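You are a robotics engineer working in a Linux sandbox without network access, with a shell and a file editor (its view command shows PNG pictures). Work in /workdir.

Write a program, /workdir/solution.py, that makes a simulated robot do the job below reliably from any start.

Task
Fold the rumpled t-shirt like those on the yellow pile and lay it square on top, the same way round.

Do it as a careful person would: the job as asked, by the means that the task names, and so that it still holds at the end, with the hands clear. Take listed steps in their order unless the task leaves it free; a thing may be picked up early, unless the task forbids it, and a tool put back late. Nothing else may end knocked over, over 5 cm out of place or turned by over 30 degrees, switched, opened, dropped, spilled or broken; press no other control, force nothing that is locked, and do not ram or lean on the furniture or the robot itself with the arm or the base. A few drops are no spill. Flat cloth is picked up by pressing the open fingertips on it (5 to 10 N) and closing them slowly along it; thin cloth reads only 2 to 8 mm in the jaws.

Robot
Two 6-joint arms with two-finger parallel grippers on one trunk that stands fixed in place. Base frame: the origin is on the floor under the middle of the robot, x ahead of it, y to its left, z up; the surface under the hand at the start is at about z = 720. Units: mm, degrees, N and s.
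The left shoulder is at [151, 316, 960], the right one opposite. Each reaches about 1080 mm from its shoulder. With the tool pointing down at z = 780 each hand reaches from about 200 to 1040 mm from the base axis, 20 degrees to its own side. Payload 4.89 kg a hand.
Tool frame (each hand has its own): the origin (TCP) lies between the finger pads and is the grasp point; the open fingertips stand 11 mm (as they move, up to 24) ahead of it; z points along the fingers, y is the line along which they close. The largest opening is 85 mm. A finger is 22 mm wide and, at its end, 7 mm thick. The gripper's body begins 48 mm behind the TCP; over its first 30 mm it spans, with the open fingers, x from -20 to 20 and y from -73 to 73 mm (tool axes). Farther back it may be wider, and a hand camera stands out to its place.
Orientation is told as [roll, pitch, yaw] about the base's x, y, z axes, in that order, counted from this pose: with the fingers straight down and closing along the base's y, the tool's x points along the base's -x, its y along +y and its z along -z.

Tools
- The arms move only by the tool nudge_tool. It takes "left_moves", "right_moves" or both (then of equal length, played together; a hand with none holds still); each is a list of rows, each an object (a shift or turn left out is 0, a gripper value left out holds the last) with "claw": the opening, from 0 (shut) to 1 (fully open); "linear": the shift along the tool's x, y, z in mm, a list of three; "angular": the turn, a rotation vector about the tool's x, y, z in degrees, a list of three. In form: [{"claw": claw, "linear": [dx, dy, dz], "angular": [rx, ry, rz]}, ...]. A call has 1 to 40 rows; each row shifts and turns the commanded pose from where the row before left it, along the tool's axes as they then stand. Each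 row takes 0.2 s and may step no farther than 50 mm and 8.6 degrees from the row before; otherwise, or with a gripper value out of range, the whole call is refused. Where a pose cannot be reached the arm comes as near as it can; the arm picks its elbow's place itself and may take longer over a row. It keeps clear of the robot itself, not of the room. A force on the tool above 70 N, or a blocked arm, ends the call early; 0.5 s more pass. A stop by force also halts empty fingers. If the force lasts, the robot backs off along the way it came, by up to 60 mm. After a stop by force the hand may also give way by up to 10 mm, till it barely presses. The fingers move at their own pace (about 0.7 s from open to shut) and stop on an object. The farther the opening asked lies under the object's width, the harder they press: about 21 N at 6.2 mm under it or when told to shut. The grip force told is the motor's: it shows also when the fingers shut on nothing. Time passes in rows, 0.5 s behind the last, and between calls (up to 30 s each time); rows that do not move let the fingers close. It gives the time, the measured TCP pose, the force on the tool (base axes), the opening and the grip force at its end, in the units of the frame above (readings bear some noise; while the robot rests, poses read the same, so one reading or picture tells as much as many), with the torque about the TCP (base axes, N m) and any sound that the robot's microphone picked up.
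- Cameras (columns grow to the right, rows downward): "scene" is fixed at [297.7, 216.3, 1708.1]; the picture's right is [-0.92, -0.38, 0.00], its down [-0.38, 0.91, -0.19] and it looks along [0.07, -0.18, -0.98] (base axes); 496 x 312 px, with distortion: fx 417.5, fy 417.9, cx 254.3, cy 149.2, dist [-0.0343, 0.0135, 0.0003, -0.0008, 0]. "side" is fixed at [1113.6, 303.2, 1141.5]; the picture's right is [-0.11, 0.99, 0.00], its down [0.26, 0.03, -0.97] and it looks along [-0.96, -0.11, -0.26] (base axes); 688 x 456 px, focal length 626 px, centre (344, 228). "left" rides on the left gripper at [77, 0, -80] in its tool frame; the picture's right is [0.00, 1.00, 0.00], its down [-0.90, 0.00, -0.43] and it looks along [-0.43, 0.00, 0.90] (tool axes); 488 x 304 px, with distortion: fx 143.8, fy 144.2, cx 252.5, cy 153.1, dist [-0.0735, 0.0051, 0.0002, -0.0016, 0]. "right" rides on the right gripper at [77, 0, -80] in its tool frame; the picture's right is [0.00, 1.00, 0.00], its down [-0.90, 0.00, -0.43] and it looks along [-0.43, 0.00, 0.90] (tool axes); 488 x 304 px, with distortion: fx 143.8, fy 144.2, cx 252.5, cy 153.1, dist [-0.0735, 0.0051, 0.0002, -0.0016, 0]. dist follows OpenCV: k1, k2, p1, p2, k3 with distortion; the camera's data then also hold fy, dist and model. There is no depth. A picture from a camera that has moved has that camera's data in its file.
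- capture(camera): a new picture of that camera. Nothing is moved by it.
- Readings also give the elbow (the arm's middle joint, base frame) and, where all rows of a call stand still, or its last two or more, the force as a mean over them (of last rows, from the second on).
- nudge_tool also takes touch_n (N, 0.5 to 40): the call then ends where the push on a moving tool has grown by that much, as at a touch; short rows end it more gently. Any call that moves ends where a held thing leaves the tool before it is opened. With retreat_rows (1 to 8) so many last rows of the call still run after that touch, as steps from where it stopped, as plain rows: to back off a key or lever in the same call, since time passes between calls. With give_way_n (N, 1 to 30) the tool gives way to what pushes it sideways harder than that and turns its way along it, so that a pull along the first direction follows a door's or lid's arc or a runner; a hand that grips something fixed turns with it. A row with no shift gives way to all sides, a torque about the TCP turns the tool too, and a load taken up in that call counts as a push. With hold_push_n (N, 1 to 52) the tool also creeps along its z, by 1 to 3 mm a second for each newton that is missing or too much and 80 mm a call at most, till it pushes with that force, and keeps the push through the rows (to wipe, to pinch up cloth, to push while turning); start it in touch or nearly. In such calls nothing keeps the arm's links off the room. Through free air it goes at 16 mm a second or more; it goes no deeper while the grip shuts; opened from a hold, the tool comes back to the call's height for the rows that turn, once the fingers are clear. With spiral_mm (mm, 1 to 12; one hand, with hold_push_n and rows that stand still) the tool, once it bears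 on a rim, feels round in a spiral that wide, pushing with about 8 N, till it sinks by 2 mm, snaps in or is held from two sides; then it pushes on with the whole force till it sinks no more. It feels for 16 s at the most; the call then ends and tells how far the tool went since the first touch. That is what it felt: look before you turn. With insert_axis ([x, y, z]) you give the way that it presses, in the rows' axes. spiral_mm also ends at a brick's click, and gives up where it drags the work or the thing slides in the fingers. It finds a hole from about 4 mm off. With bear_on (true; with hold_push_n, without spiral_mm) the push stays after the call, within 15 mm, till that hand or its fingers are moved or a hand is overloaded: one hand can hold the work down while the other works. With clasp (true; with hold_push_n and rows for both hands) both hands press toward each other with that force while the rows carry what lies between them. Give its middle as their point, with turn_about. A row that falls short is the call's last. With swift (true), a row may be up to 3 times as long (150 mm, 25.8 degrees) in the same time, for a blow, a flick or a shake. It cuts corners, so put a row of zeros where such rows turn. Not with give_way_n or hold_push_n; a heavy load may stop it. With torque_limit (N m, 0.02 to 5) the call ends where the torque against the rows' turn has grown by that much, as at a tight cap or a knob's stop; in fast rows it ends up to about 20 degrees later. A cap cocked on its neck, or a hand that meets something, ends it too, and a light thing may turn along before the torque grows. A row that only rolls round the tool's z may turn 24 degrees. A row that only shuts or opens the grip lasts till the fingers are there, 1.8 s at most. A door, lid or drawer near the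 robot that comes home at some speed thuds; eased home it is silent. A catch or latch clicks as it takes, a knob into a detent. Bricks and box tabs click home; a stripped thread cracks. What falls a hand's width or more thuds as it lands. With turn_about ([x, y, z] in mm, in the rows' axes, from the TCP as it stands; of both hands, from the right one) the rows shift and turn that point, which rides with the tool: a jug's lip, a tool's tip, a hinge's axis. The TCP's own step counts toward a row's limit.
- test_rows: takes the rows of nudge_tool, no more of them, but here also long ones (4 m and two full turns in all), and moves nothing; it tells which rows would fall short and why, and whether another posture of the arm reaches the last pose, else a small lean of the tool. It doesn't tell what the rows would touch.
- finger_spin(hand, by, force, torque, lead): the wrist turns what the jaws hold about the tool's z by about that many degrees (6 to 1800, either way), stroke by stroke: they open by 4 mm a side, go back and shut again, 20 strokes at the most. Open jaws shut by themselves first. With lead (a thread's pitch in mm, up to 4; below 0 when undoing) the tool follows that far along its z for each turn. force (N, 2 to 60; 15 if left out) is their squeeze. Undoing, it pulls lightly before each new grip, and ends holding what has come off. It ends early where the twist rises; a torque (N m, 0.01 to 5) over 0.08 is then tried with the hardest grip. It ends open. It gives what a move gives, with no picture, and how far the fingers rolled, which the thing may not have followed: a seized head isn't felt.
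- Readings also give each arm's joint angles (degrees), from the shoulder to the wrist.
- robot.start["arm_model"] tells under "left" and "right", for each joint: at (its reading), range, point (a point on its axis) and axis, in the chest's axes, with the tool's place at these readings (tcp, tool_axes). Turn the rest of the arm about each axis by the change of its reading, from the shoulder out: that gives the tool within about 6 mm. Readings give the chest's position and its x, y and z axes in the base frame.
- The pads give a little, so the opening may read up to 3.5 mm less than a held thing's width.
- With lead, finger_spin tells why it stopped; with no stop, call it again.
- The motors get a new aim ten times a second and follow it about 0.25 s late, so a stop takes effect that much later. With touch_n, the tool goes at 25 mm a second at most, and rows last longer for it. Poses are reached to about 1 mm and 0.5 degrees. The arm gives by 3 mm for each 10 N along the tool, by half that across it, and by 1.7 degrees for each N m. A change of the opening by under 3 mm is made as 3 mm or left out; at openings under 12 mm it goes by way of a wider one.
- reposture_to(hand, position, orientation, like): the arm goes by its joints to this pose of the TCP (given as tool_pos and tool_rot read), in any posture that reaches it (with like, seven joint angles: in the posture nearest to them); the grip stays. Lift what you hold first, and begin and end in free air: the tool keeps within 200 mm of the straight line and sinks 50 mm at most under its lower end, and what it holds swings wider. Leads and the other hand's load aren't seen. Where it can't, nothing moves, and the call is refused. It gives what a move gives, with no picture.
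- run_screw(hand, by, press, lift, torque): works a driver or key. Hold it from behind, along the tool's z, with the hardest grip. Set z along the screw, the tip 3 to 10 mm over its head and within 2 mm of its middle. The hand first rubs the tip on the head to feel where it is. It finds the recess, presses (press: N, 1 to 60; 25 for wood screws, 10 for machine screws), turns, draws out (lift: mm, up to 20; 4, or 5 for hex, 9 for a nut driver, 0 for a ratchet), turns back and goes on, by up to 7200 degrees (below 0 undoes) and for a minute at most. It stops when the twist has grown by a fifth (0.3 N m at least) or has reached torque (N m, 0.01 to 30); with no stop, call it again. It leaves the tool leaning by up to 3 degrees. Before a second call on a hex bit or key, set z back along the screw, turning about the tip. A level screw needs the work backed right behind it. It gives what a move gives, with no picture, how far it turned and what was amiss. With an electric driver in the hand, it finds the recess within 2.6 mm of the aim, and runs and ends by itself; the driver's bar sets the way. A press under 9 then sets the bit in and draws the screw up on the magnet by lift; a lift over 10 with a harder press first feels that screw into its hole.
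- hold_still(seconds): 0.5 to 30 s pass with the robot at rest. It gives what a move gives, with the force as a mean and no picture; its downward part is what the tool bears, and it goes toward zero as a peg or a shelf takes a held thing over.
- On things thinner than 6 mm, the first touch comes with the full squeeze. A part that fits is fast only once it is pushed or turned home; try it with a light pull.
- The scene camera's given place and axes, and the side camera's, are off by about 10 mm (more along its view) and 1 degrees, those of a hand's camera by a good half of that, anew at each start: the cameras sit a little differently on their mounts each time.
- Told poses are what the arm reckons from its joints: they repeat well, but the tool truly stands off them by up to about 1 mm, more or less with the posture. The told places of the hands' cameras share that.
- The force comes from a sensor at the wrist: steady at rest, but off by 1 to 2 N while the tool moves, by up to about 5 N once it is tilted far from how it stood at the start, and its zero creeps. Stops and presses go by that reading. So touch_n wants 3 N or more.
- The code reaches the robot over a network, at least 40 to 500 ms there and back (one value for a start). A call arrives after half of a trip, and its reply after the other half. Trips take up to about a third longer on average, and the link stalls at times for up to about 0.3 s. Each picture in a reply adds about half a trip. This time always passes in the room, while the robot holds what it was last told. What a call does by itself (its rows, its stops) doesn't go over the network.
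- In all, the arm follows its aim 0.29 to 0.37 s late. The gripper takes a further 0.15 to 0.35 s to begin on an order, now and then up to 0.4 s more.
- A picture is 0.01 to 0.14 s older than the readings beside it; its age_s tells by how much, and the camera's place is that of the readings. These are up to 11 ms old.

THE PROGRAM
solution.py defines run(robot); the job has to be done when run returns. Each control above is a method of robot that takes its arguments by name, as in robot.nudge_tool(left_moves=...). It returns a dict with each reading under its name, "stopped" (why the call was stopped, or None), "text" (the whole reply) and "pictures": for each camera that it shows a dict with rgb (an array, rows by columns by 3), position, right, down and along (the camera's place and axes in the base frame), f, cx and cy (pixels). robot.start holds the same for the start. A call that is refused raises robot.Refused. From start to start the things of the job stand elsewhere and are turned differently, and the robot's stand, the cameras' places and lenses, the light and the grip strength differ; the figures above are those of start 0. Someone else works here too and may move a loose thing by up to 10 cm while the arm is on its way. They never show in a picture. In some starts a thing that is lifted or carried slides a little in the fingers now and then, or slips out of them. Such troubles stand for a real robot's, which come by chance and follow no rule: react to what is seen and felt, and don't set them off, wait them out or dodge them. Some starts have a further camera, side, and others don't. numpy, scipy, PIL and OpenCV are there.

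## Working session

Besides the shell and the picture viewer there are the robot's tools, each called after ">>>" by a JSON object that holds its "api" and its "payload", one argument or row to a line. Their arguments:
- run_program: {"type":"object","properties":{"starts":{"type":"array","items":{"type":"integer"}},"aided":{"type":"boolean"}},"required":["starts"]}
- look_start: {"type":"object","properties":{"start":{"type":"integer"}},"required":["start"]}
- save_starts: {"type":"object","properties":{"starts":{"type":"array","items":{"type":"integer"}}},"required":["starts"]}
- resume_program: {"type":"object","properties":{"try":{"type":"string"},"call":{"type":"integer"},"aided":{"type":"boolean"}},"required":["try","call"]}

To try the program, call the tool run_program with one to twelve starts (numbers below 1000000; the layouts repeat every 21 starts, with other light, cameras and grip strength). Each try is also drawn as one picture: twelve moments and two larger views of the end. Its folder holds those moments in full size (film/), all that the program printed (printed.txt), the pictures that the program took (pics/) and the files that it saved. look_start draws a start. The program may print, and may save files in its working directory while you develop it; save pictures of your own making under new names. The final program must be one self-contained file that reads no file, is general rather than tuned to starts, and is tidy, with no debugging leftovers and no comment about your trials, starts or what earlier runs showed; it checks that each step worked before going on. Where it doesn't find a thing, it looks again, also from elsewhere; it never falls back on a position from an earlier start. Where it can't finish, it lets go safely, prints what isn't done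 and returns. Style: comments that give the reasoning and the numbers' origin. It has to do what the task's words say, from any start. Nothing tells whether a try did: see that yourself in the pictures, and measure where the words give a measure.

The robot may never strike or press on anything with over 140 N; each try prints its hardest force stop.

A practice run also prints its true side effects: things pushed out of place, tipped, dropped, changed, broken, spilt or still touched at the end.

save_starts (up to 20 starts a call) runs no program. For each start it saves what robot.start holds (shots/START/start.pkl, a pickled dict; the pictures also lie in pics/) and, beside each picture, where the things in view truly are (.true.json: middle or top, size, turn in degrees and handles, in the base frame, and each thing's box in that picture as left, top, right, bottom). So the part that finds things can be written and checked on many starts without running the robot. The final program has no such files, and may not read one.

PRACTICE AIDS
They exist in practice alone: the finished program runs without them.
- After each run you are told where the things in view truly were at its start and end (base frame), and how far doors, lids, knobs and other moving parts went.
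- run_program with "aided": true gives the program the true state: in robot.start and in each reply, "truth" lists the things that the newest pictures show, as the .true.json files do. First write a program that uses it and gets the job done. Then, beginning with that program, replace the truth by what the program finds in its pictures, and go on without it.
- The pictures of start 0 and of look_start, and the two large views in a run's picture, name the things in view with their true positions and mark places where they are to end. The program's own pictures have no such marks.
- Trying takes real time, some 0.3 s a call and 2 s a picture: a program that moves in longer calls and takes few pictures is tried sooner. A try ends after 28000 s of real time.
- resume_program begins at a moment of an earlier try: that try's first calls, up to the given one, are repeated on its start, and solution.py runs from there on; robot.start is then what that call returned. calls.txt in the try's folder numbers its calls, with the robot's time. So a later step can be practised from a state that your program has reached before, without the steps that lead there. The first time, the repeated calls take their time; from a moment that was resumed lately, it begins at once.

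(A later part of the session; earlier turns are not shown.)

```bash
cd /workdir; cat src/c_eye.py
```

```text
# ---------------------------------------------------------------- pictures

CELL = 2.0                 # of the top view; a hand camera resolves about 3 mm at the table
GRID = np.stack(np.meshgrid(np.arange(100, 1400, CELL), np.arange(-900, 900, CELL), indexing="ij"), -1)


def project(view, points):
    """Pixel places of base-frame points, with the lens's distortion."""
    c = (points - view["position"]) @ np.array([view["right"], view["down"], view["along"]]).T
    depth = np.maximum(c[..., 2], 1e-3)
    x, y = c[..., 0] / depth, c[..., 1] / depth
    k1, k2, p1, p2, k3 = view.get("dist", np.zeros(5))
    r2 = np.minimum(x * x + y * y, 100)
    radial = 1 + r2 * (k1 + r2 * (k2 + r2 * k3))
    column = view["f"] * (x * radial + 2 * p1 * x * y + p2 * (r2 + 2 * x * x)) + view["cx"]
    row = view.get("fy", view["f"]) * (y * radial + p1 * (r2 + 2 * y * y) + 2 * p2 * x * y) + view["cy"]
    return np.where((r2 < 9)[..., None], np.stack([column, row], -1), -1000.0)


def on_plane(xy, z):
    return np.concatenate([xy, np.full(xy.shape[:-1] + (1,), z)], -1)


def sample(view, pixels):
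    return cv2.remap(view["rgb"], pixels.astype(np.float32), None, cv2.INTER_CUBIC).astype(np.float32)


def top_view(view, z, places=GRID):
    """The picture as it falls on the level plane at height z."""
    return sample(view, project(view, on_plane(places, z)))


def remounted(view, error):
    """The view with its camera turned and shifted on the mount (camera axes)."""
    axes = np.array([view["right"], view["down"], view["along"]])
    right, down, along = Rotation.from_rotvec(error[:3], degrees=True).as_matrix().T @ axes
    return dict(view, right=right, down=down, along=along, position=view["position"] + error[3:] @ axes)


def balanced(view):
    """The view without its camera's colour cast: the table's red and blue are set to 0.85 of its green."""
    rgb = view["rgb"] + 1.0
    r, g, b = np.moveaxis(rgb, -1, 0)
    # Warm or cold, a cast leaves the green of a grey between its red and its blue.
    table = rgb[(g * g > 1.1 * r * b) & (b > 0.64 * g) & (g > 50)]
    if len(table) < 0.1 * g.size:
        return view
    gains = vec(0.85, 1, 0.85) / np.median(table / table[:, 1:2], 0)
    return dict(view, rgb=np.clip(np.round(view["rgb"] * gains), 0, 255).astype(np.uint8))


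# Ratios of the colour channels hold in light and shade. The cloth has red 1.2 to
# 1.5 times green and blue about half of green.

def is_cloth(rgb):
    r, g, b = np.moveaxis(rgb + 1, -1, 0)
    return (r > 1.06 * g) & (g > 0.56 * r) & (b < 0.64 * g) & (r > 30)


def is_table(rgb):
    r, g, b = np.moveaxis(rgb + 1, -1, 0)
    return (g > 1.06 * r) & (g > 0.93 * b) & (g > 30)


def ink(rgb):
    """0 on plain cloth, about 1 on the dark print, which is as blue as it is green."""
    return np.clip(((rgb[..., 2] + 5) / (rgb[..., 1] + 5) - 0.5) / 0.4, 0, 1)


def patches(mask, least_area):
    """The mask's separate patches with their holes filled, largest first."""
    count, labels, stats, _ = cv2.connectedComponentsWithStats(mask.astype(np.uint8), connectivity=4)
    order = sorted(range(1, count), key=lambda i: -stats[i, 4])
    found = []
    for i in order:
        if stats[i, 4] * CELL ** 2 >= least_area:
            filled = np.zeros(mask.shape, np.uint8)
            contours, _ = cv2.findContours((labels == i).astype(np.uint8), cv2.RETR_EXTERNAL, cv2.CHAIN_APPROX_NONE)
            found.append(cv2.drawContours(filled, contours, -1, 1, -1) > 0)
    return found


def opened(mask, size):
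    kernel = cv2.getStructuringElement(cv2.MORPH_ELLIPSE, (size, size))
    return cv2.morphologyEx(mask.astype(np.uint8), cv2.MORPH_OPEN, kernel) > 0


def polygon_mask(corners):
    """The cells inside the convex hull of some points."""
    cells = np.round((corners - GRID[0, 0]) / CELL)[:, ::-1].astype(np.int32)
    return cv2.fillConvexPoly(np.zeros(GRID.shape[:2], np.uint8), cv2.convexHull(cells), 1) > 0


class Table:
    """The green top as a rectangle: its turn, and its four edges in its own axes."""

    def __init__(self, views):
        votes = sum(opened(is_table(top_view(v, TABLE_Z)), 5).astype(int) for v in views)
        tops = patches(votes > 0, 200 * 200)
        if not tops:
            raise Setback("no table in sight")
        points = GRID[tops[0]][::7]
        turn = cv2.minAreaRect(points.astype(np.float32))[2]
        self.angle = (turn + 45) % 90 - 45
        local = Frame((0, 0), self.angle).local(points)
        self.edges = np.concatenate([np.percentile(local, 0.3, 0), np.percentile(local, 99.7, 0)])

    def corners(self, inset=0):
        x0, y0, x1, y1 = self.edges + inset * vec(1, 1, -1, -1)
        frame = Frame((0, 0), self.angle)
        return np.array([frame.point(x, y) for x, y in ((x0, y0), (x1, y0), (x1, y1), (x0, y1))])

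    def inset_of(self, points):
        """How far points lie inside the nearest edge."""
        local = Frame((0, 0), self.angle).local(points)
        return np.minimum(local - self.edges[:2], self.edges[2:] - local).min(-1)

    def edge_points(self, angle, edges, which, along, outward=0.0):
        """Points on the edges; which is 0 to 3 for the least x and y, then the greatest."""
        across = edges[which] + np.where(which < 2, -1, 1) * outward
        x, y = np.where(which % 2 == 0, across, along), np.where(which % 2 == 0, along, across)
        frame = Frame((0, 0), angle)
        return on_plane(x[:, None] * frame.u + y[:, None] * frame.v, TABLE_Z)

    def find_edges(self, view, reach):
        """Where the green ends in a picture, looking up to reach pixels across each edge."""
        spans = [np.arange(self.edges[1 - k % 2] + 40, self.edges[3 - k % 2] - 40, 12) for k in range(4)]
        which, along = np.repeat(range(4), list(map(len, spans))), np.concatenate(spans)
        pixels = project(view, self.edge_points(self.angle, self.edges, which, along))
        tangent = project(view, self.edge_points(self.angle, self.edges, which, along + 1)) - pixels
        outward = project(view, self.edge_points(self.angle, self.edges, which, along, 1)) - pixels
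        normal = tangent[:, ::-1] * (1, -1) / np.maximum(np.linalg.norm(tangent, axis=1), 1e-9)[:, None]
        scale = (normal * outward).sum(1)
        normal *= np.sign(scale)[:, None]
        offsets = np.arange(-reach - 3, reach + 3.01, 0.25)
        lines = pixels[:, None] + normal[:, None] * offsets[:, None]
        height, width = view["rgb"].shape[:2]
        usable = (abs(scale) > 0.12) & ((lines > 2) & (lines < (width - 3, height - 3))).all((1, 2))
        colours = sample(view, lines)
        green = is_table(colours)
        found = []
        for i in np.flatnonzero(usable & green[:, :12].all(1) & ~green[:, -8:].any(1)):
            end = int(np.clip(np.argmin(green[i]), 12, len(offsets) - 13))
            inside, outside = colours[i, end - 12:end - 8].mean(0), colours[i, end + 8:end + 12].mean(0)
            change = outside - inside
            if is_cloth(outside) or np.linalg.norm(change) < 25:
                continue
            # The share of the way that still has the inner colour gives the edge within a pixel.
            share = np.clip((colours[i, end - 10:end + 11] - inside) @ change / (change @ change), 0, 1)
            place = offsets[end + 10] + 0.125 - 0.25 * share.sum()
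            found.append((which[i], along[i], *(pixels[i] + place * normal[i]), *normal[i]))
        return np.array(found).reshape(-1, 6)

    def calibrate(self, views):
        """Fit the edges and both hand cameras' mounting errors to views from several poses.

        The told places are off by some 5 mm and half a degree, which makes up to
        12 mm at the table: too much to pinch a hem by its last 10 mm.
        """
        x = np.concatenate([np.zeros(12), [self.angle], self.edges])
        spread = np.tile([0.6] * 3 + [6.0] * 3, 2)

        def mounts(x):
            return {"left": x[:6], "right": x[6:12]}

        def misses(x):
            parts = [x[:12] / spread, (x[13:] - self.edges) / 100]
            for (h, view), e in zip(views, seen):
                points = self.edge_points(x[12], x[13:], e[:, 0].astype(int), e[:, 1])
                # Neighbouring edge points share their errors, hence the light weight.
                parts.append(((project(remounted(view, mounts(x)[h]), points) - e[:, 2:4]) * e[:, 4:]).sum(1) / 0.8)
            return np.concatenate(parts)

        for reach in (9, 5, 2.5):
            seen = [self.find_edges(remounted(view, mounts(x)[h]), reach) for h, view in views]
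            x = least_squares(misses, x, loss=table_loss, x_scale=np.r_[spread, 0.5, [5] * 4], max_nfev=25).x
            self.angle, self.edges = x[12], x[13:]
        return mounts(x)


def table_loss(squares):
    """Cauchy loss for edge points, as fingers and arms hide edges; plain for the 16 priors."""
    loss = np.array([np.log1p(squares), 1 / (1 + squares), -1 / (1 + squares) ** 2])
    loss[:, :16] = [squares[:16], np.ones(16), np.zeros(16)]
    return loss


class Folded:
    """A folded shirt, such as the pile's top one: a frame at its middle, its size and its height."""

    def __init__(self, frame, length, width, top):
        self.frame, self.length, self.width, self.top = frame, length, width, top

    def corners(self, grown=0):
        return np.array([self.frame.point(a * (self.length / 2 + grown), b * (self.width / 2 + grown))
                         for a, b in ((1, 1), (1, -1), (-1, -1), (-1, 1))])

    def distance(self, points):
        beyond = abs(self.frame.local(points)) - (self.length / 2, self.width / 2)
        return np.linalg.norm(np.maximum(beyond, 0), axis=-1) + np.minimum(beyond.max(-1), 0)

    def cover(self, view, grown=12):
        """The cells of the table that the pile hides in a view."""
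        eye = view["position"]
        foot = self.corners(grown)
        top = eye[:2] + (foot - eye[:2]) * (eye[2] - CLOTH_Z) / (eye[2] - self.top)
        return polygon_mask(np.concatenate([foot, top]))


def local_grid(frame, reach):
    steps = np.arange(-reach, reach + 1, CELL)
    u, v = np.meshgrid(steps, steps, indexing="ij")
    return u, v, frame.origin + u[..., None] * frame.u + v[..., None] * frame.v


def print_height(first, second, middle):
    """The height at which two views of a print agree best."""
    places = local_grid(Frame(middle, 0), 80)[2]
    heights = np.arange(TABLE_Z, TABLE_Z + 160, 2)
    scores = []
    for z in heights:
        # The places slide along the first view's rays, so that they stay on the print.
        eye = first["position"]
        shifted = eye[:2] + (places - eye[:2]) * (eye[2] - z) / (eye[2] - CLOTH_Z)
        a, b = (top_view(view, z, shifted)[..., 0].ravel() for view in (first, second))
        scores.append(np.corrcoef(a, b)[0, 1] if min(a.std(), b.std()) > 1 else 0)
    return heights[np.argmax(scores)], max(scores)


def find_print(view, z, frame, angles):
    """The frame of the print near a frame's origin, trying these angles, and how well it matches.

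    As seen on the pile, the print is a dark block of letters, 75 by 64 mm, with
    paler waves, 36 by 116 mm, on its side away from the collar.
    """
    u, v, _ = local_grid(frame, 74)
    pattern = ((abs(u - 22) < 37) & (abs(v) < 28 + 0.17 * u)) + 0.55 * ((abs(u + 43) < 18) & (abs(v) < 58))
    pattern = cv2.GaussianBlur(pattern.astype(np.float32), (0, 0), 2)
    best, best_match = None, -1
    for angle in angles:
        turned = Frame(frame.origin, wrap(angle))
        red = top_view(view, z, local_grid(turned, 74 + 36)[2])[..., 0]
        _, match, _, (column, row) = cv2.minMaxLoc(cv2.matchTemplate(-red, pattern, cv2.TM_CCOEFF_NORMED))
        if match > best_match:
            best, best_match = Frame(turned.point(row * CELL - 36, column * CELL - 36), turned.angle), match
    return best, best_match


def cloth_near(view, near, z):
    """The points of the pile-sized patch of cloth that lies about there, if any."""
    for patch in patches(opened(is_cloth(top_view(view, z)), 3), 150 * 150):
        if np.linalg.norm(GRID[patch].mean(0) - near) < 160:
            return GRID[patch]
    return None


def measure_pile(view, near, top):
    """The pile in a view from above, or None if no printed rectangle lies there."""
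    points = cloth_near(view, near, top - 8)      # its outline lies half a shirt's thickness lower
    if points is None:
        return None
    turn = cv2.minAreaRect(points.astype(np.float32))[2]
    emblem, match = find_print(view, top, Frame(points.mean(0), 0), turn + 90 * np.arange(4))
    pile = fit_box(points, Frame(points.mean(0), emblem.angle), top)
    return pile if match > 0.6 and 0.85 < len(points) * CELL ** 2 / (pile.length * pile.width) < 1.1 else None


def edge_profile(local, axis, sign, places, width=10):
    """How far a patch reaches along one axis, in bands across the other."""
    reach = np.full(len(places), np.nan)
    for i, place in enumerate(places):
        band = local[abs(local[:, 1 - axis] - place) <= width / 2, axis] * sign
        if len(band):
            reach[i] = np.percentile(band, 100 * max(0, 1 - 0.25 * width / CELL / len(band))) + CELL / 2
    return sign * reach


def slope_of(places, values):
    """Median slope between points half the range apart: steady against a dent."""
    half = len(places) // 2
    return np.nanmedian((values[half:2 * half] - values[:half]) / (places[half:2 * half] - places[:half]))


def fit_box(points, frame, top):
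    """The rectangle that is square to a folded shirt's sides and foot."""
    for _ in range(2):
        local = frame.local(points)
        low, high = np.percentile(local, 1, 0), np.percentile(local, 99, 0)
        us, vs = (np.linspace(low[k] + 30, high[k] - 30, 16) for k in (0, 1))
        sides = [edge_profile(local, 1, s, us) for s in (-1, 1)]
        ends = [edge_profile(local, 0, s, vs) for s in (-1, 1)]
        # The longer an edge, the surer its direction.
        slope = np.average([slope_of(us, sides[0]), slope_of(us, sides[1]), -slope_of(vs, ends[0])],
                           weights=(high - low)[[0, 0, 1]] ** 3)
        (v0, v1), (u0, u1) = np.nanmedian(sides, 1), np.nanmedian(ends, 1)
        frame = Frame(frame.point((u0 + u1) / 2, (v0 + v1) / 2), frame.angle + np.degrees(np.arctan(slope)))
    return Folded(frame, u1 - u0, v1 - v0, top)


class Outline:
    """The loose shirt as seen from above."""

    def __init__(self, mask, image):
        self.points = GRID[mask]
        self.area = len(self.points) * CELL ** 2
        self.red = image[..., 0]
        self.middle = self.points.mean(0)
        self.hull = cv2.convexHull(self.points.astype(np.float32))[:, 0].astype(float)
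        # Letters cut by a fold leave notches in the mask, in which no table shows.
        closed = cv2.morphologyEx(mask.astype(np.uint8), cv2.MORPH_CLOSE, np.ones((15, 15), np.uint8))
        solid = closed & ~is_table(image) | mask
        cells = max(cv2.findContours(solid, cv2.RETR_EXTERNAL, cv2.CHAIN_APPROX_NONE)[0], key=len)[:, 0]
        self.rim = GRID[cells[:, 1], cells[:, 0]]
        # The outline's own blur looks like ink.
        inner = cv2.erode(closed, np.ones((7, 7), np.uint8)) & solid
        self.print_area = (inner & (ink(image) > 0.4)).sum() * CELL ** 2

    def inside(self, tip, radius=28):
        """The middle of the cloth round a point of the outline: a place to pinch."""
        return self.points[np.linalg.norm(self.points - tip, axis=1) < radius].mean(0)

    def farthest(self, direction):
        return self.hull[np.argmax(self.hull @ direction)]

    def corner(self, frame, end, side, along, across):
        """The place that lies so far inside a corner; end and side are the signs of its u and v."""
        local = frame.local(self.points) * (end, side)
        u, v = local[np.argmax(local.sum(1))]
        u_edge = local[abs(local[:, 1] - (v - across)) < 9, 0].max() + CELL / 2
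        v_edge = local[abs(local[:, 0] - (u - along)) < 9, 1].max() + CELL / 2
        return frame.point(end * (u_edge - along), side * (v_edge - across))

    def ends(self):
        gaps = np.linalg.norm(self.hull[:, None] - self.hull, axis=2)
        return self.hull[list(np.unravel_index(gaps.argmax(), gaps.shape))]

    def sleeves(self):
        """Both sleeves' tips, if the shirt lies folded along its diagonal.

        The free sleeve then stands some 280 mm off the fold, a third of the way
        from the hem corner; the other sleeve is the fold's far end.
        """
        a, b = self.ends()
        length = np.linalg.norm(b - a)
        along = unit(b - a)
        across = leftward(along) * np.sign((self.middle - a) @ leftward(along))
        depth = (self.points - a) @ across
        if length < DIAGONAL - 70 or not 200 < depth.max() < 350 or depth.min() < -70:
            return None
        if (self.points[depth > depth.max() - 40].mean(0) - a) @ along > length / 2:
            a, b, along = b, a, -along
        free = self.farthest(across - 0.6 * along)
        if not SLEEVE_SPAN - 110 < np.linalg.norm(free - b) < SLEEVE_SPAN + 40:
            return None
        return self.inside(free, 34), self.inside(b, 40)

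    def hem_corners(self):
        """Places to pinch both hem corners, if the hem shows as a straight edge of a half-open shirt."""
        corners = cv2.approxPolyDP(self.rim.astype(np.float32), 6, True)[:, 0]
        indices = [np.linalg.norm(self.rim - corner, axis=1).argmin() for corner in corners]
        best, longest = None, BODY_WIDTH - 90      # pleats shorten it
        for first, last in itertools.permutations(indices, 2):
            # The rim runs anticlockwise, so the cloth lies to the left of an edge.
            rim, end = np.roll(self.rim, -first, 0), (last - first) % len(self.rim)
            local = Frame(rim[0], bearing(rim[end] - rim[0])).local(rim)
            # Within 12 cells the rim has to turn inward at both corners, and the body lies square to its hem.
            turns = bearing(local[-12] * (-1, 1)), bearing(local[(end + 12) % len(rim)] - local[end])
            if (longest < local[end, 0] < BODY_WIDTH + 10 and abs(local[:end, 1]).max() < 17
                    and min(turns) > 50 and local[:, 1].max() > BODY_LENGTH - 80):
                best, longest = [self.inside(rim[0], 34), self.inside(rim[end], 34)], local[end, 0]
        return best

    def hem(self):
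        """A frame at the middle of the hem, if the lower body lies open."""
        corners = cv2.approxPolyDP(self.hull.astype(np.float32), 8, True)[:, 0].astype(float)
        us, vs = np.arange(35, 200, 12.0), np.arange(-130, 131, 13.0)
        best, least = None, 9.0
        for a, b in itertools.combinations(corners, 2):
            if abs(np.linalg.norm(b - a) - BODY_WIDTH) > 45:
                continue
            inward = leftward(unit(b - a))
            frame = Frame((a + b) / 2, bearing(inward * np.sign((self.middle - a) @ inward)))
            if frame.local(self.hull)[:, 0].min() < -35:
                continue
            for _ in range(3):
                local = frame.local(self.points)
                right, left = (edge_profile(local, 1, s, us) for s in (-1, 1))
                foot = edge_profile(local, 0, -1, vs)
                if np.isnan(np.r_[left, right, foot]).any():
                    break
                slope = (slope_of(us, left) + slope_of(us, right) - slope_of(vs, foot)) / 3
                frame = Frame(frame.point(np.median(foot), np.median(left + right) / 2 - slope * us.mean()),
                              frame.angle + np.degrees(np.arctan(slope)))
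            else:
                width = np.median(left - right)
                miss = max(left.std(), right.std(), foot.std(), abs(width - BODY_WIDTH) / 4)
                if miss < least:
                    best, least = frame, miss
        return best

    def is_spread(self, hem):
        """Whether collar and shoulders lie out as well.

        The sleeves may lie doubled, as they are folded in anyway. That hides up to
        9 % of the area; more is lost only to pleats, which would make lumps.
        """
        u, v = hem.local(self.points).T
        return (self.area > 0.91 * FLAT_AREA and u.max() > BODY_LENGTH - 35
                and min(v.max(), -v.min()) > BODY_WIDTH / 2 + 22
                and all((u[abs(v - side * 150) < 5] > BODY_LENGTH - 85).any() for side in (1, -1)))

    def axis(self, hem):
        """The hem's frame, turned towards the collar so that this ends in the middle."""
        u, v = hem.local(self.points).T
        top = v[u > u.max() - 20]
        # A tilt of the shoulders makes the outline's top seem farther aside than the collar is.
        return Frame(hem.origin, hem.angle + bearing((u.max(), 0.6 * (top.min() + top.max()) / 2)))

    def sleeve(self, hem, side, radius):
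        """A place to pinch one sleeve of an open shirt, or the shoulder if the sleeve is tucked under."""
        return self.inside(self.farthest(side * hem.v + 0.6 * hem.u), radius)

    def is_face_up(self, hem):
        """The print covers 4000 square mm, unless the collar has flopped over.

        The flap then hides it on a shirt that lies face up, and on one that lies
        face down it shows the top row of letters as a dark stretch along the fold.
        """
        if self.print_area > 1800:
            return True
        right, left = edge_profile(hem.local(self.points), 0, 1, (-70, 70), 30)
        if not min(right, left) < BODY_LENGTH - 70:
            return False
        v, depth = np.meshgrid(np.arange(-84, 85, 2.0), np.arange(6, 15, 2.0))
        u = (right + left) / 2 + (left - right) * v / 140 - depth
        cells = (hem.origin + u[..., None] * hem.u + v[..., None] * hem.v - GRID[0, 0]) / CELL
        red = ndimage.map_coordinates(self.red, np.moveaxis(cells, -1, 0), order=1)
        return red[abs(v) < 32].mean() > 0.88 * red[abs(v) > 54].mean()

    def side_edge(self, hem, side):
        """A frame that runs along one side from the hem, and how far that side is from straight."""
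        local = hem.local(self.points)
        us = np.arange(25, 410, 16.0)
        edge = edge_profile(local, 1, side, us)
        slope = slope_of(us, edge)
        offset = np.nanmedian(edge - slope * us)
        frame = Frame(hem.point(0, offset), hem.angle + np.degrees(np.arctan(slope)))
        return frame, abs(np.nan_to_num(edge - slope * us - offset, nan=99)).max()
```

```bash
cd /workdir; sed -n 1,330p src/d_job.py
```

```text
# ---------------------------------------------------------------- the job

TIME_LIMIT = 1800          # seconds; without a setback the job takes 300 to 500
PINCH_Z = TABLE_Z + 4      # the pressing does the last millimetres
SHARED_SPOT = vec(540, 0)  # the middle of what both upright tools reach
BITE = 28                  # a pinch this wide holds well and leaves no lasting roll
BRUSH = 30                 # the way that an opened finger brushes on over a pinched edge
MISSING = "the shirt is neither on the table nor on the pile"


def footprint(*half):
    """Points all along an outline, given by its left half."""
    corners = np.array(half + tuple((u, -v) for u, v in reversed(half)), float)
    return np.concatenate([np.linspace(a, b, 5)[:-1] for a, b in zip(corners, np.roll(corners, -1, 0))])


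# The table that the shirt and the hands need in laying it down; u runs from the hands the way they went.
TRAILED = footprint((-20, 20), (-200, 90), (-420, 90), (-490, 40))
WIDE_LAID = footprint((25, 295), (-90, 295), (-200, 190), (-375, 175))
SLEEVES_LAID = footprint((25, 265), (-90, 265), (-200, 175), (-375, 175))
HEM_LAID = footprint((25, 180), (-150, 175), (-285, 220), (-355, 260), (-415, 170), (-460, 50))


def edge_strokes(hold, stations):
    """Strokes for two hands that pinch an edge at the sides of the frame hold, closing along its u.

    Each station gives the edge's middle, its height, its turn since the pinch and the hands' span.
    """
    return [[Way(at_height(xy + side * span / 2 * leftward(toward(hold.angle + turn)), z), hold.angle + turn - 90)
             for xy, z, turn, span in stations] for side in (1, -1)]


def leant(strokes, direction, angles, shares):
    """The strokes with the fingertips swung one way: by an angle for each stroke, times a share for each waypoint."""
    return [[way._replace(lean=lean_to(direction, angle * share)) for way, share in zip(stroke, shares)]
            for stroke, angle in zip(strokes, angles)]


def part(tracks, first, last=None):
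    return {h: track[first:last] for h, track in tracks.items()}


class Job:
    def __init__(self, robot):
        self.hands = Hands(robot)
        self.mounts = {h: np.zeros(6) for h in HANDS}
        self.table = self.pile = self.shirt_at = None
        self.home = None       # the pile's own place, while it is drawn in
        self.misses = 0        # pinches in a row that took nothing
        self.lays = []         # what the shirt was laid down by since it last hung from one hand
        self.goal = None       # the frame of the last lay

    # ------------------------------------------------------------ looking

    def picture(self, h):
        return remounted(balanced(self.hands.capture(h)), self.mounts[h])

    def viewpoint(self, point, z):
        """The pose that puts a hand's camera over a point, with the fingers out of its way.

        The camera sees from 22 degrees behind the tool's axis to the fingertips
        40 degrees before it; a lean of 10 degrees centres that range.
        """
        return Way(at_height(point + (68, 0), z - 116), 0.0, lean_to(vec(-1, 0), 10), claw=1.0)

    def view_over(self, point, z):
        """A picture from as nearly above a point as the nearer arm allows."""
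        h = "left" if point[1] > 0 else "right"
        base = self.hands.arms[h].base[:2]
        outward, distance = unit(point - base), np.linalg.norm(point - base)
        if distance < 740:
            pose = self.viewpoint(base + outward * max(distance, 260), z)
        else:
            # Turned round and leaning outward, the hand carries its camera 36 mm beyond
            # the fingertips. Stopping 70 mm short keeps the fingers out of the way.
            tip = base + outward * (min(distance - 70, 980) - 36)
            pose = Way(at_height(tip, z - 124), bearing(outward) + 168 * SIDE[h], lean_to(outward, 20), claw=1.0)
        self.hands.travel({h: pose, OTHER[h]: self.hands.parked(OTHER[h])})
        return self.picture(h)

    def views_of_print(self, middle):
        """A view from above, the height of the print there, and how sure that height is."""
        aside = self.view_over(middle + (0, 130), TABLE_Z + 360)
        above = self.view_over(middle, TABLE_Z + 360)
        return (above, *print_height(above, aside, middle))

    def survey(self, ahead=520):
        """Find the table, the cameras' errors, the pile and the rumpled shirt."""
        views = [(h, balanced(self.hands.robot.start["pictures"][h])) for h in HANDS]
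        # Other yaws and heights tell a camera's own error from the table's place.
        for x, y, z, yaw in ((40, 250, 1080, 0), (0, 250, 1060, -90), (0, 280, 1060, 70), (0, 230, 940, 0)):
            self.hands.travel({h: Way(vec(ahead + x, y * SIDE[h], z), yaw * SIDE[h], claw=1.0) for h in HANDS})
            views += [(h, balanced(self.hands.capture(h))) for h in HANDS]
        self.table = Table([view for _, view in views])
        self.mounts = self.table.calibrate(views)
        # Display boards, 285 mm higher than the table, stand 40 mm behind its back edge. With the
        # table end-on that edge is under the left arm, whose forearm needs 70 mm to pass.
        x0, y0, x1, y1 = self.table.edges
        self.hands.arms["left"].fence = y1 - 30 if x1 - x0 > y1 - y0 else np.inf
        # Fingers and arms hide parts of each view, so the views vote; 40 mm is half a heap's height.
        tops = [top_view(remounted(view, self.mounts[h]), TABLE_Z + 40) for h, view in views]
        cloth, table = (sum(test(top).astype(int) for top in tops) for test in (is_cloth, is_table))
        things = patches(opened((cloth > table) & (self.table.inset_of(GRID) > 0), 15), 120 * 120)
        self.pile = self.find_pile(things)
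        middles = [GRID[thing].mean(0) for thing in things]
        self.shirt_at = next((m for m in middles if self.pile.distance(m) > 0), SHARED_SPOT)

    def find_pile(self, things):
        """Look closely at each patch of cloth, the squarest first, till one is a printed pile."""
        def squareness(thing):
            return thing.sum() * CELL ** 2 / np.prod(cv2.minAreaRect(GRID[thing].astype(np.float32))[1])

        for thing in sorted(things, key=squareness, reverse=True):
            middle = GRID[thing].mean(0)
            view, top, agreement = self.views_of_print(middle)
            pile = measure_pile(view, middle, top) if agreement > 0.6 else None
            if pile:
                return pile
        raise Setback("no pile in sight")

    def check_pile(self):
        """Measure the pile anew, as someone may have moved it."""
        for _ in range(3):
            near = self.pile.frame.origin
            pile = measure_pile(self.view_over(near, TABLE_Z + 360), near, self.pile.top)
            if not pile:
                return self.survey()
            self.pile = pile
            if np.linalg.norm(pile.frame.origin - near) < 30:
                return

    def clearance(self, points):
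        """How far points lie from the table's edges, and from the pile and the fence, which an arm must pass."""
        fence = self.hands.arms["left"].fence - 70 - points[..., 1]
        return np.min([self.table.inset_of(points), self.pile.distance(points) - 20, fence], 0)

    def loose_cloth(self, view, least_area, z=CLOTH_Z):
        image = top_view(view, z)
        mask = opened(is_cloth(image), 3) & (self.table.inset_of(GRID) > 0) & ~self.pile.cover(view)
        return [Outline(patch, image) for patch in patches(mask, least_area)]

    def look(self, height=510, z=CLOTH_Z):
        """The shirt's outline from straight above; if it is not where it was, look all over the table."""
        middle = self.table.corners().mean(0)
        for spot in [self.shirt_at] + [middle + (corner - middle) / 2 for corner in self.table.corners()]:
            for _ in range(3):
                found = self.loose_cloth(self.view_over(spot, TABLE_Z + height), 80 * 80, z)
                if not found:
                    break
                self.shirt_at = (found[0].hull.min(0) + found[0].hull.max(0)) / 2
                if (abs(self.shirt_at - spot) < (45, 120)).all():
                    break
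                spot = self.shirt_at
            if found:
                return found[0]
        raise Lost("no loose shirt in sight")

    def place(self, outline, angle, leeway=20, near=SHARED_SPOT):
        """A frame, turned about as asked, in which the outline lies on free table near a spot."""
        middles = near + np.mgrid[-120:121:10, -300:301:10].reshape(2, -1).T
        centre = (outline.min(0) + outline.max(0)) / 2
        best, best_score = None, -np.inf
        for turn in range(-leeway, leeway + 1, 5):
            axes = Frame((0, 0), angle + turn)
            offsets = (outline - centre) @ np.array([axes.u, axes.v])
            free = self.clearance(middles[:, None] + offsets).min(1)
            scores = np.minimum(free, 45) - 0.8 * abs(turn) - 0.001 * (((middles - near) * (2, 1)) ** 2).sum(1)
            if scores.max() > best_score:
                best, best_score = Frame(middles[scores.argmax()] - axes.point(*centre), axes.angle), scores.max()
        return best

    # ------------------------------------------------------------ pinching

    def bite(self):
        """The width of the next pinch: wider after each miss."""
        return BITE + 8 * self.misses

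    def inset(self):
        """How far inside an edge to pinch, so that the outer finger stands just on it."""
        return self.bite() / 2 + 2

    def take(self, choices, extra_width=0):
        """Pinch at the start of the best of several sets of strokes; gives the tracks that follow."""
        tracks, margin = self.hands.assign(choices)
        if margin < 5:
            raise Setback("the arms cannot reach the shirt")
        try:
            self.hands.pinch({h: track[0] for h, track in tracks.items()}, self.bite() + extra_width)
        except Miss:
            self.misses = min(self.misses + 1, 3)
            raise
        self.misses = 0
        return part(tracks, 1)

    def take_tip(self, shirt, tip, pointing):
        """Pinch a tip of cloth with a free hand, the fingers on either side of it if they can be.

        The cloth may lie thick there, and a thick pinch slips unless it is 40 mm wide.
        """
        spot = at_height(shirt.inside(tip, self.bite()), PINCH_Z)
        self.take([[[Way(spot, pointing + turn)]] for turn in (0, 30, -30, 60, -60)], 16)

    def insist(self, step, *arguments):
        """Do a step that looks and then pinches; after a miss, look and pinch again."""
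        for _ in range(2):
            try:
                return step(*arguments)
            except Miss:
                pass
        return step(*arguments)

    # ------------------------------------------------------------ spreading the shirt

    def flatten(self):
        """Work the shirt till it lies flat on its face with its collar towards the robot; gives its frame."""
        while self.hands.state["t"] < TIME_LIMIT:
            if self.hands.held:
                self.stretch_out()
            shirt = self.look()
            hem = shirt.hem()
            in_place = hem and not shirt.is_face_up(hem) and abs(wrap(hem.angle - 180)) < 45
            if in_place and shirt.is_spread(hem):
                self.lays = []
                return shirt.axis(hem)
            self.open_further(shirt, hem, in_place)
        raise Setback("the shirt is not spread out")

    def open_further(self, shirt, hem, in_place):
        """The usual way is one lay by two far ends, one by the sleeves and two by the hem."""
        last = self.lays[-1] if self.lays else None
        if len(self.lays) > 7 or self.misses > 2:
            self.take_by_an_end(shirt)
        elif last == "hem" and (in_place or not hem):
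            # Pinched again, a pleated hem stays pleated, but it opens when it hangs free.
            # With a fifth of the area missing the body is twisted, and a sleeve is hidden.
            if shirt.area > 0.79 * FLAT_AREA:
                hem = hem or Frame(self.goal.origin, self.goal.angle + 180)
                sleeves = [shirt.sleeve(hem, side, 34) for side in (1, -1)]
                self.lay_by_sleeves(shirt, sleeves, np.mean([hem.local(grip)[0] for grip in sleeves]))
            else:
                self.take_by_an_end(shirt)
        elif hem:
            corners = [shirt.corner(hem, -1, side, self.inset(), 16) for side in (1, -1)]
            self.lay_by_hem(shirt, corners, shirt.is_face_up(hem), 0)
        elif last and (corners := shirt.hem_corners()):
            # Which face is up does not show yet, so assume the one that saves a turn.
            self.lay_by_hem(shirt, corners, sum(corners)[0] / 2 < shirt.middle[0], 14)
        elif last == "ends" and (sleeves := shirt.sleeves()):
            self.lay_by_sleeves(shirt, sleeves, SLEEVE_TO_HEM)
        else:
            self.take_by_an_end(shirt)

    def take_by_an_end(self, shirt):
        """Pinch a rumpled shirt where it sticks out most, and where there is room for the hand.

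        If it lies stretched between two ends, those have been tried, so take what is farthest from both.
        """
        a, b = shirt.ends()
        if np.linalg.norm(b - a) > BODY_LENGTH - 30:
            scores = abs((shirt.hull - a) @ leftward(unit(b - a)))
        else:
            scores = np.linalg.norm(shirt.hull - shirt.middle, axis=1)
        scores += 4 * np.minimum(self.clearance(shirt.hull), 50)
        scores -= np.maximum(np.linalg.norm(shirt.hull - SHARED_SPOT, axis=1) - 300, 0)
        tip = shirt.hull[scores.argmax()]
        self.take_tip(shirt, tip, bearing(tip - shirt.middle))

    def stretch_out(self):
        """From any hold, get two far ends of the shirt and lay it down by them.

        What hangs lowest is what lies farthest along the cloth. Taking that with
        the other hand, again and again, leads to both sleeves or to a sleeve and
        the opposite hem corner: the only pairs that stretch beyond the sleeves' span.
        It may also go back and forth between collar and hem; then the shirt is laid
        down all the same, to be taken from the side.
        """
        hands, self.lays = self.hands, []
        goal = self.place(WIDE_LAID, 0, 15)
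        hang = goal.point(-400, 0)
        for turn in itertools.count(1):
            holder, = hands.held
            lane = self.place(TRAILED, 90 * SIDE[holder], 30)
            self.trail(holder, lane)
            self.insist(self.take_trailing_end, OTHER[holder], lane)
            span = min(hands.span(), SLEEVE_SPAN - 20)
            hands.move({h: [hands.shifted(h, z=max(0, 860 - hands.at[h].tip[2])),
                            Way(at_height(hang + SIDE[h] * span / 2 * goal.v, TABLE_Z + 385), -90 * SIDE[h])]
                        for h in HANDS})
            stretched = hands.tauten(DIAGONAL - 10) > SLEEVE_SPAN + 10
            if stretched or turn == 5:
                return self.lay(goal, 330, "ends" if stretched else None)
            # With the hands near each other, the end that is let go falls clear of the pile.
            hands.move(hands.spaced(280))
            hands.release([holder], 50 * SIDE[holder] * goal.v, 60, 20)

    def trail(self, holder, lane):
        """Let the shirt hang from one hand and trail its end along the lane, under the other's camera."""
        hands, free = self.hands, OTHER[holder]
        yaw, landing = -45 * SIDE[holder], lane.point(-440, 0)
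        # Swinging far out over the fence would bring the shoulder against it.
        away = hands.parked(free)._replace(tip=vec(330, SIDE[free] * min(620, hands.arms[free].fence + 70), 1160))
        self.shirt_at = lane.point(-220, 0)
        hands.move({holder: [hands.shifted(holder, z=max(0, 950 - hands.at[holder].tip[2])),
                             Way(at_height(self.shirt_at, TABLE_Z + 470), yaw),
                             Way(at_height(landing, TABLE_Z + DIAGONAL + 15), yaw),
                             Way(at_height(lane.origin, TABLE_Z + 220), yaw)],
                    free: [hands.parked(free), away, away, self.viewpoint(landing, TABLE_Z + 380)]})

    def take_trailing_end(self, h, lane):
        if self.misses:
            self.hands.travel({h: self.viewpoint(lane.point(-440, 0), TABLE_Z + 380)})
        for shirt in self.loose_cloth(self.picture(h), 40 * 40):
            tip = shirt.farthest(-lane.u)
            if abs(lane.local(tip)[1]) < 200 and lane.local(tip)[0] < -100:
                return self.take_tip(shirt, tip, lane.angle + 180)
        raise Setback("the shirt's end is not in sight")

    def lay(self, goal, length, held_by):
        """Lay the hanging shirt down, drawing the held edge to the goal and a little beyond its own length."""
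        hands = self.hands
        middle = (hands.at["left"].tip + hands.at["right"].tip) / 2
        # The hands start off level, so that the lowest end trails as it touches down.
        stations = [middle + at_height(100 * goal.u, -80), at_height(goal.origin, TABLE_Z + 6)]
        hands.move({h: [way._replace(tip=way.tip - middle + stations[0]), Way(way.tip - middle + stations[1], way.yaw)]
                    for h, way in hands.at.items()})
        hands.release(HANDS, BRUSH * goal.u)
        self.shirt_at, self.goal = goal.point(-length / 2, 0), goal
        self.lays.append(held_by)
```

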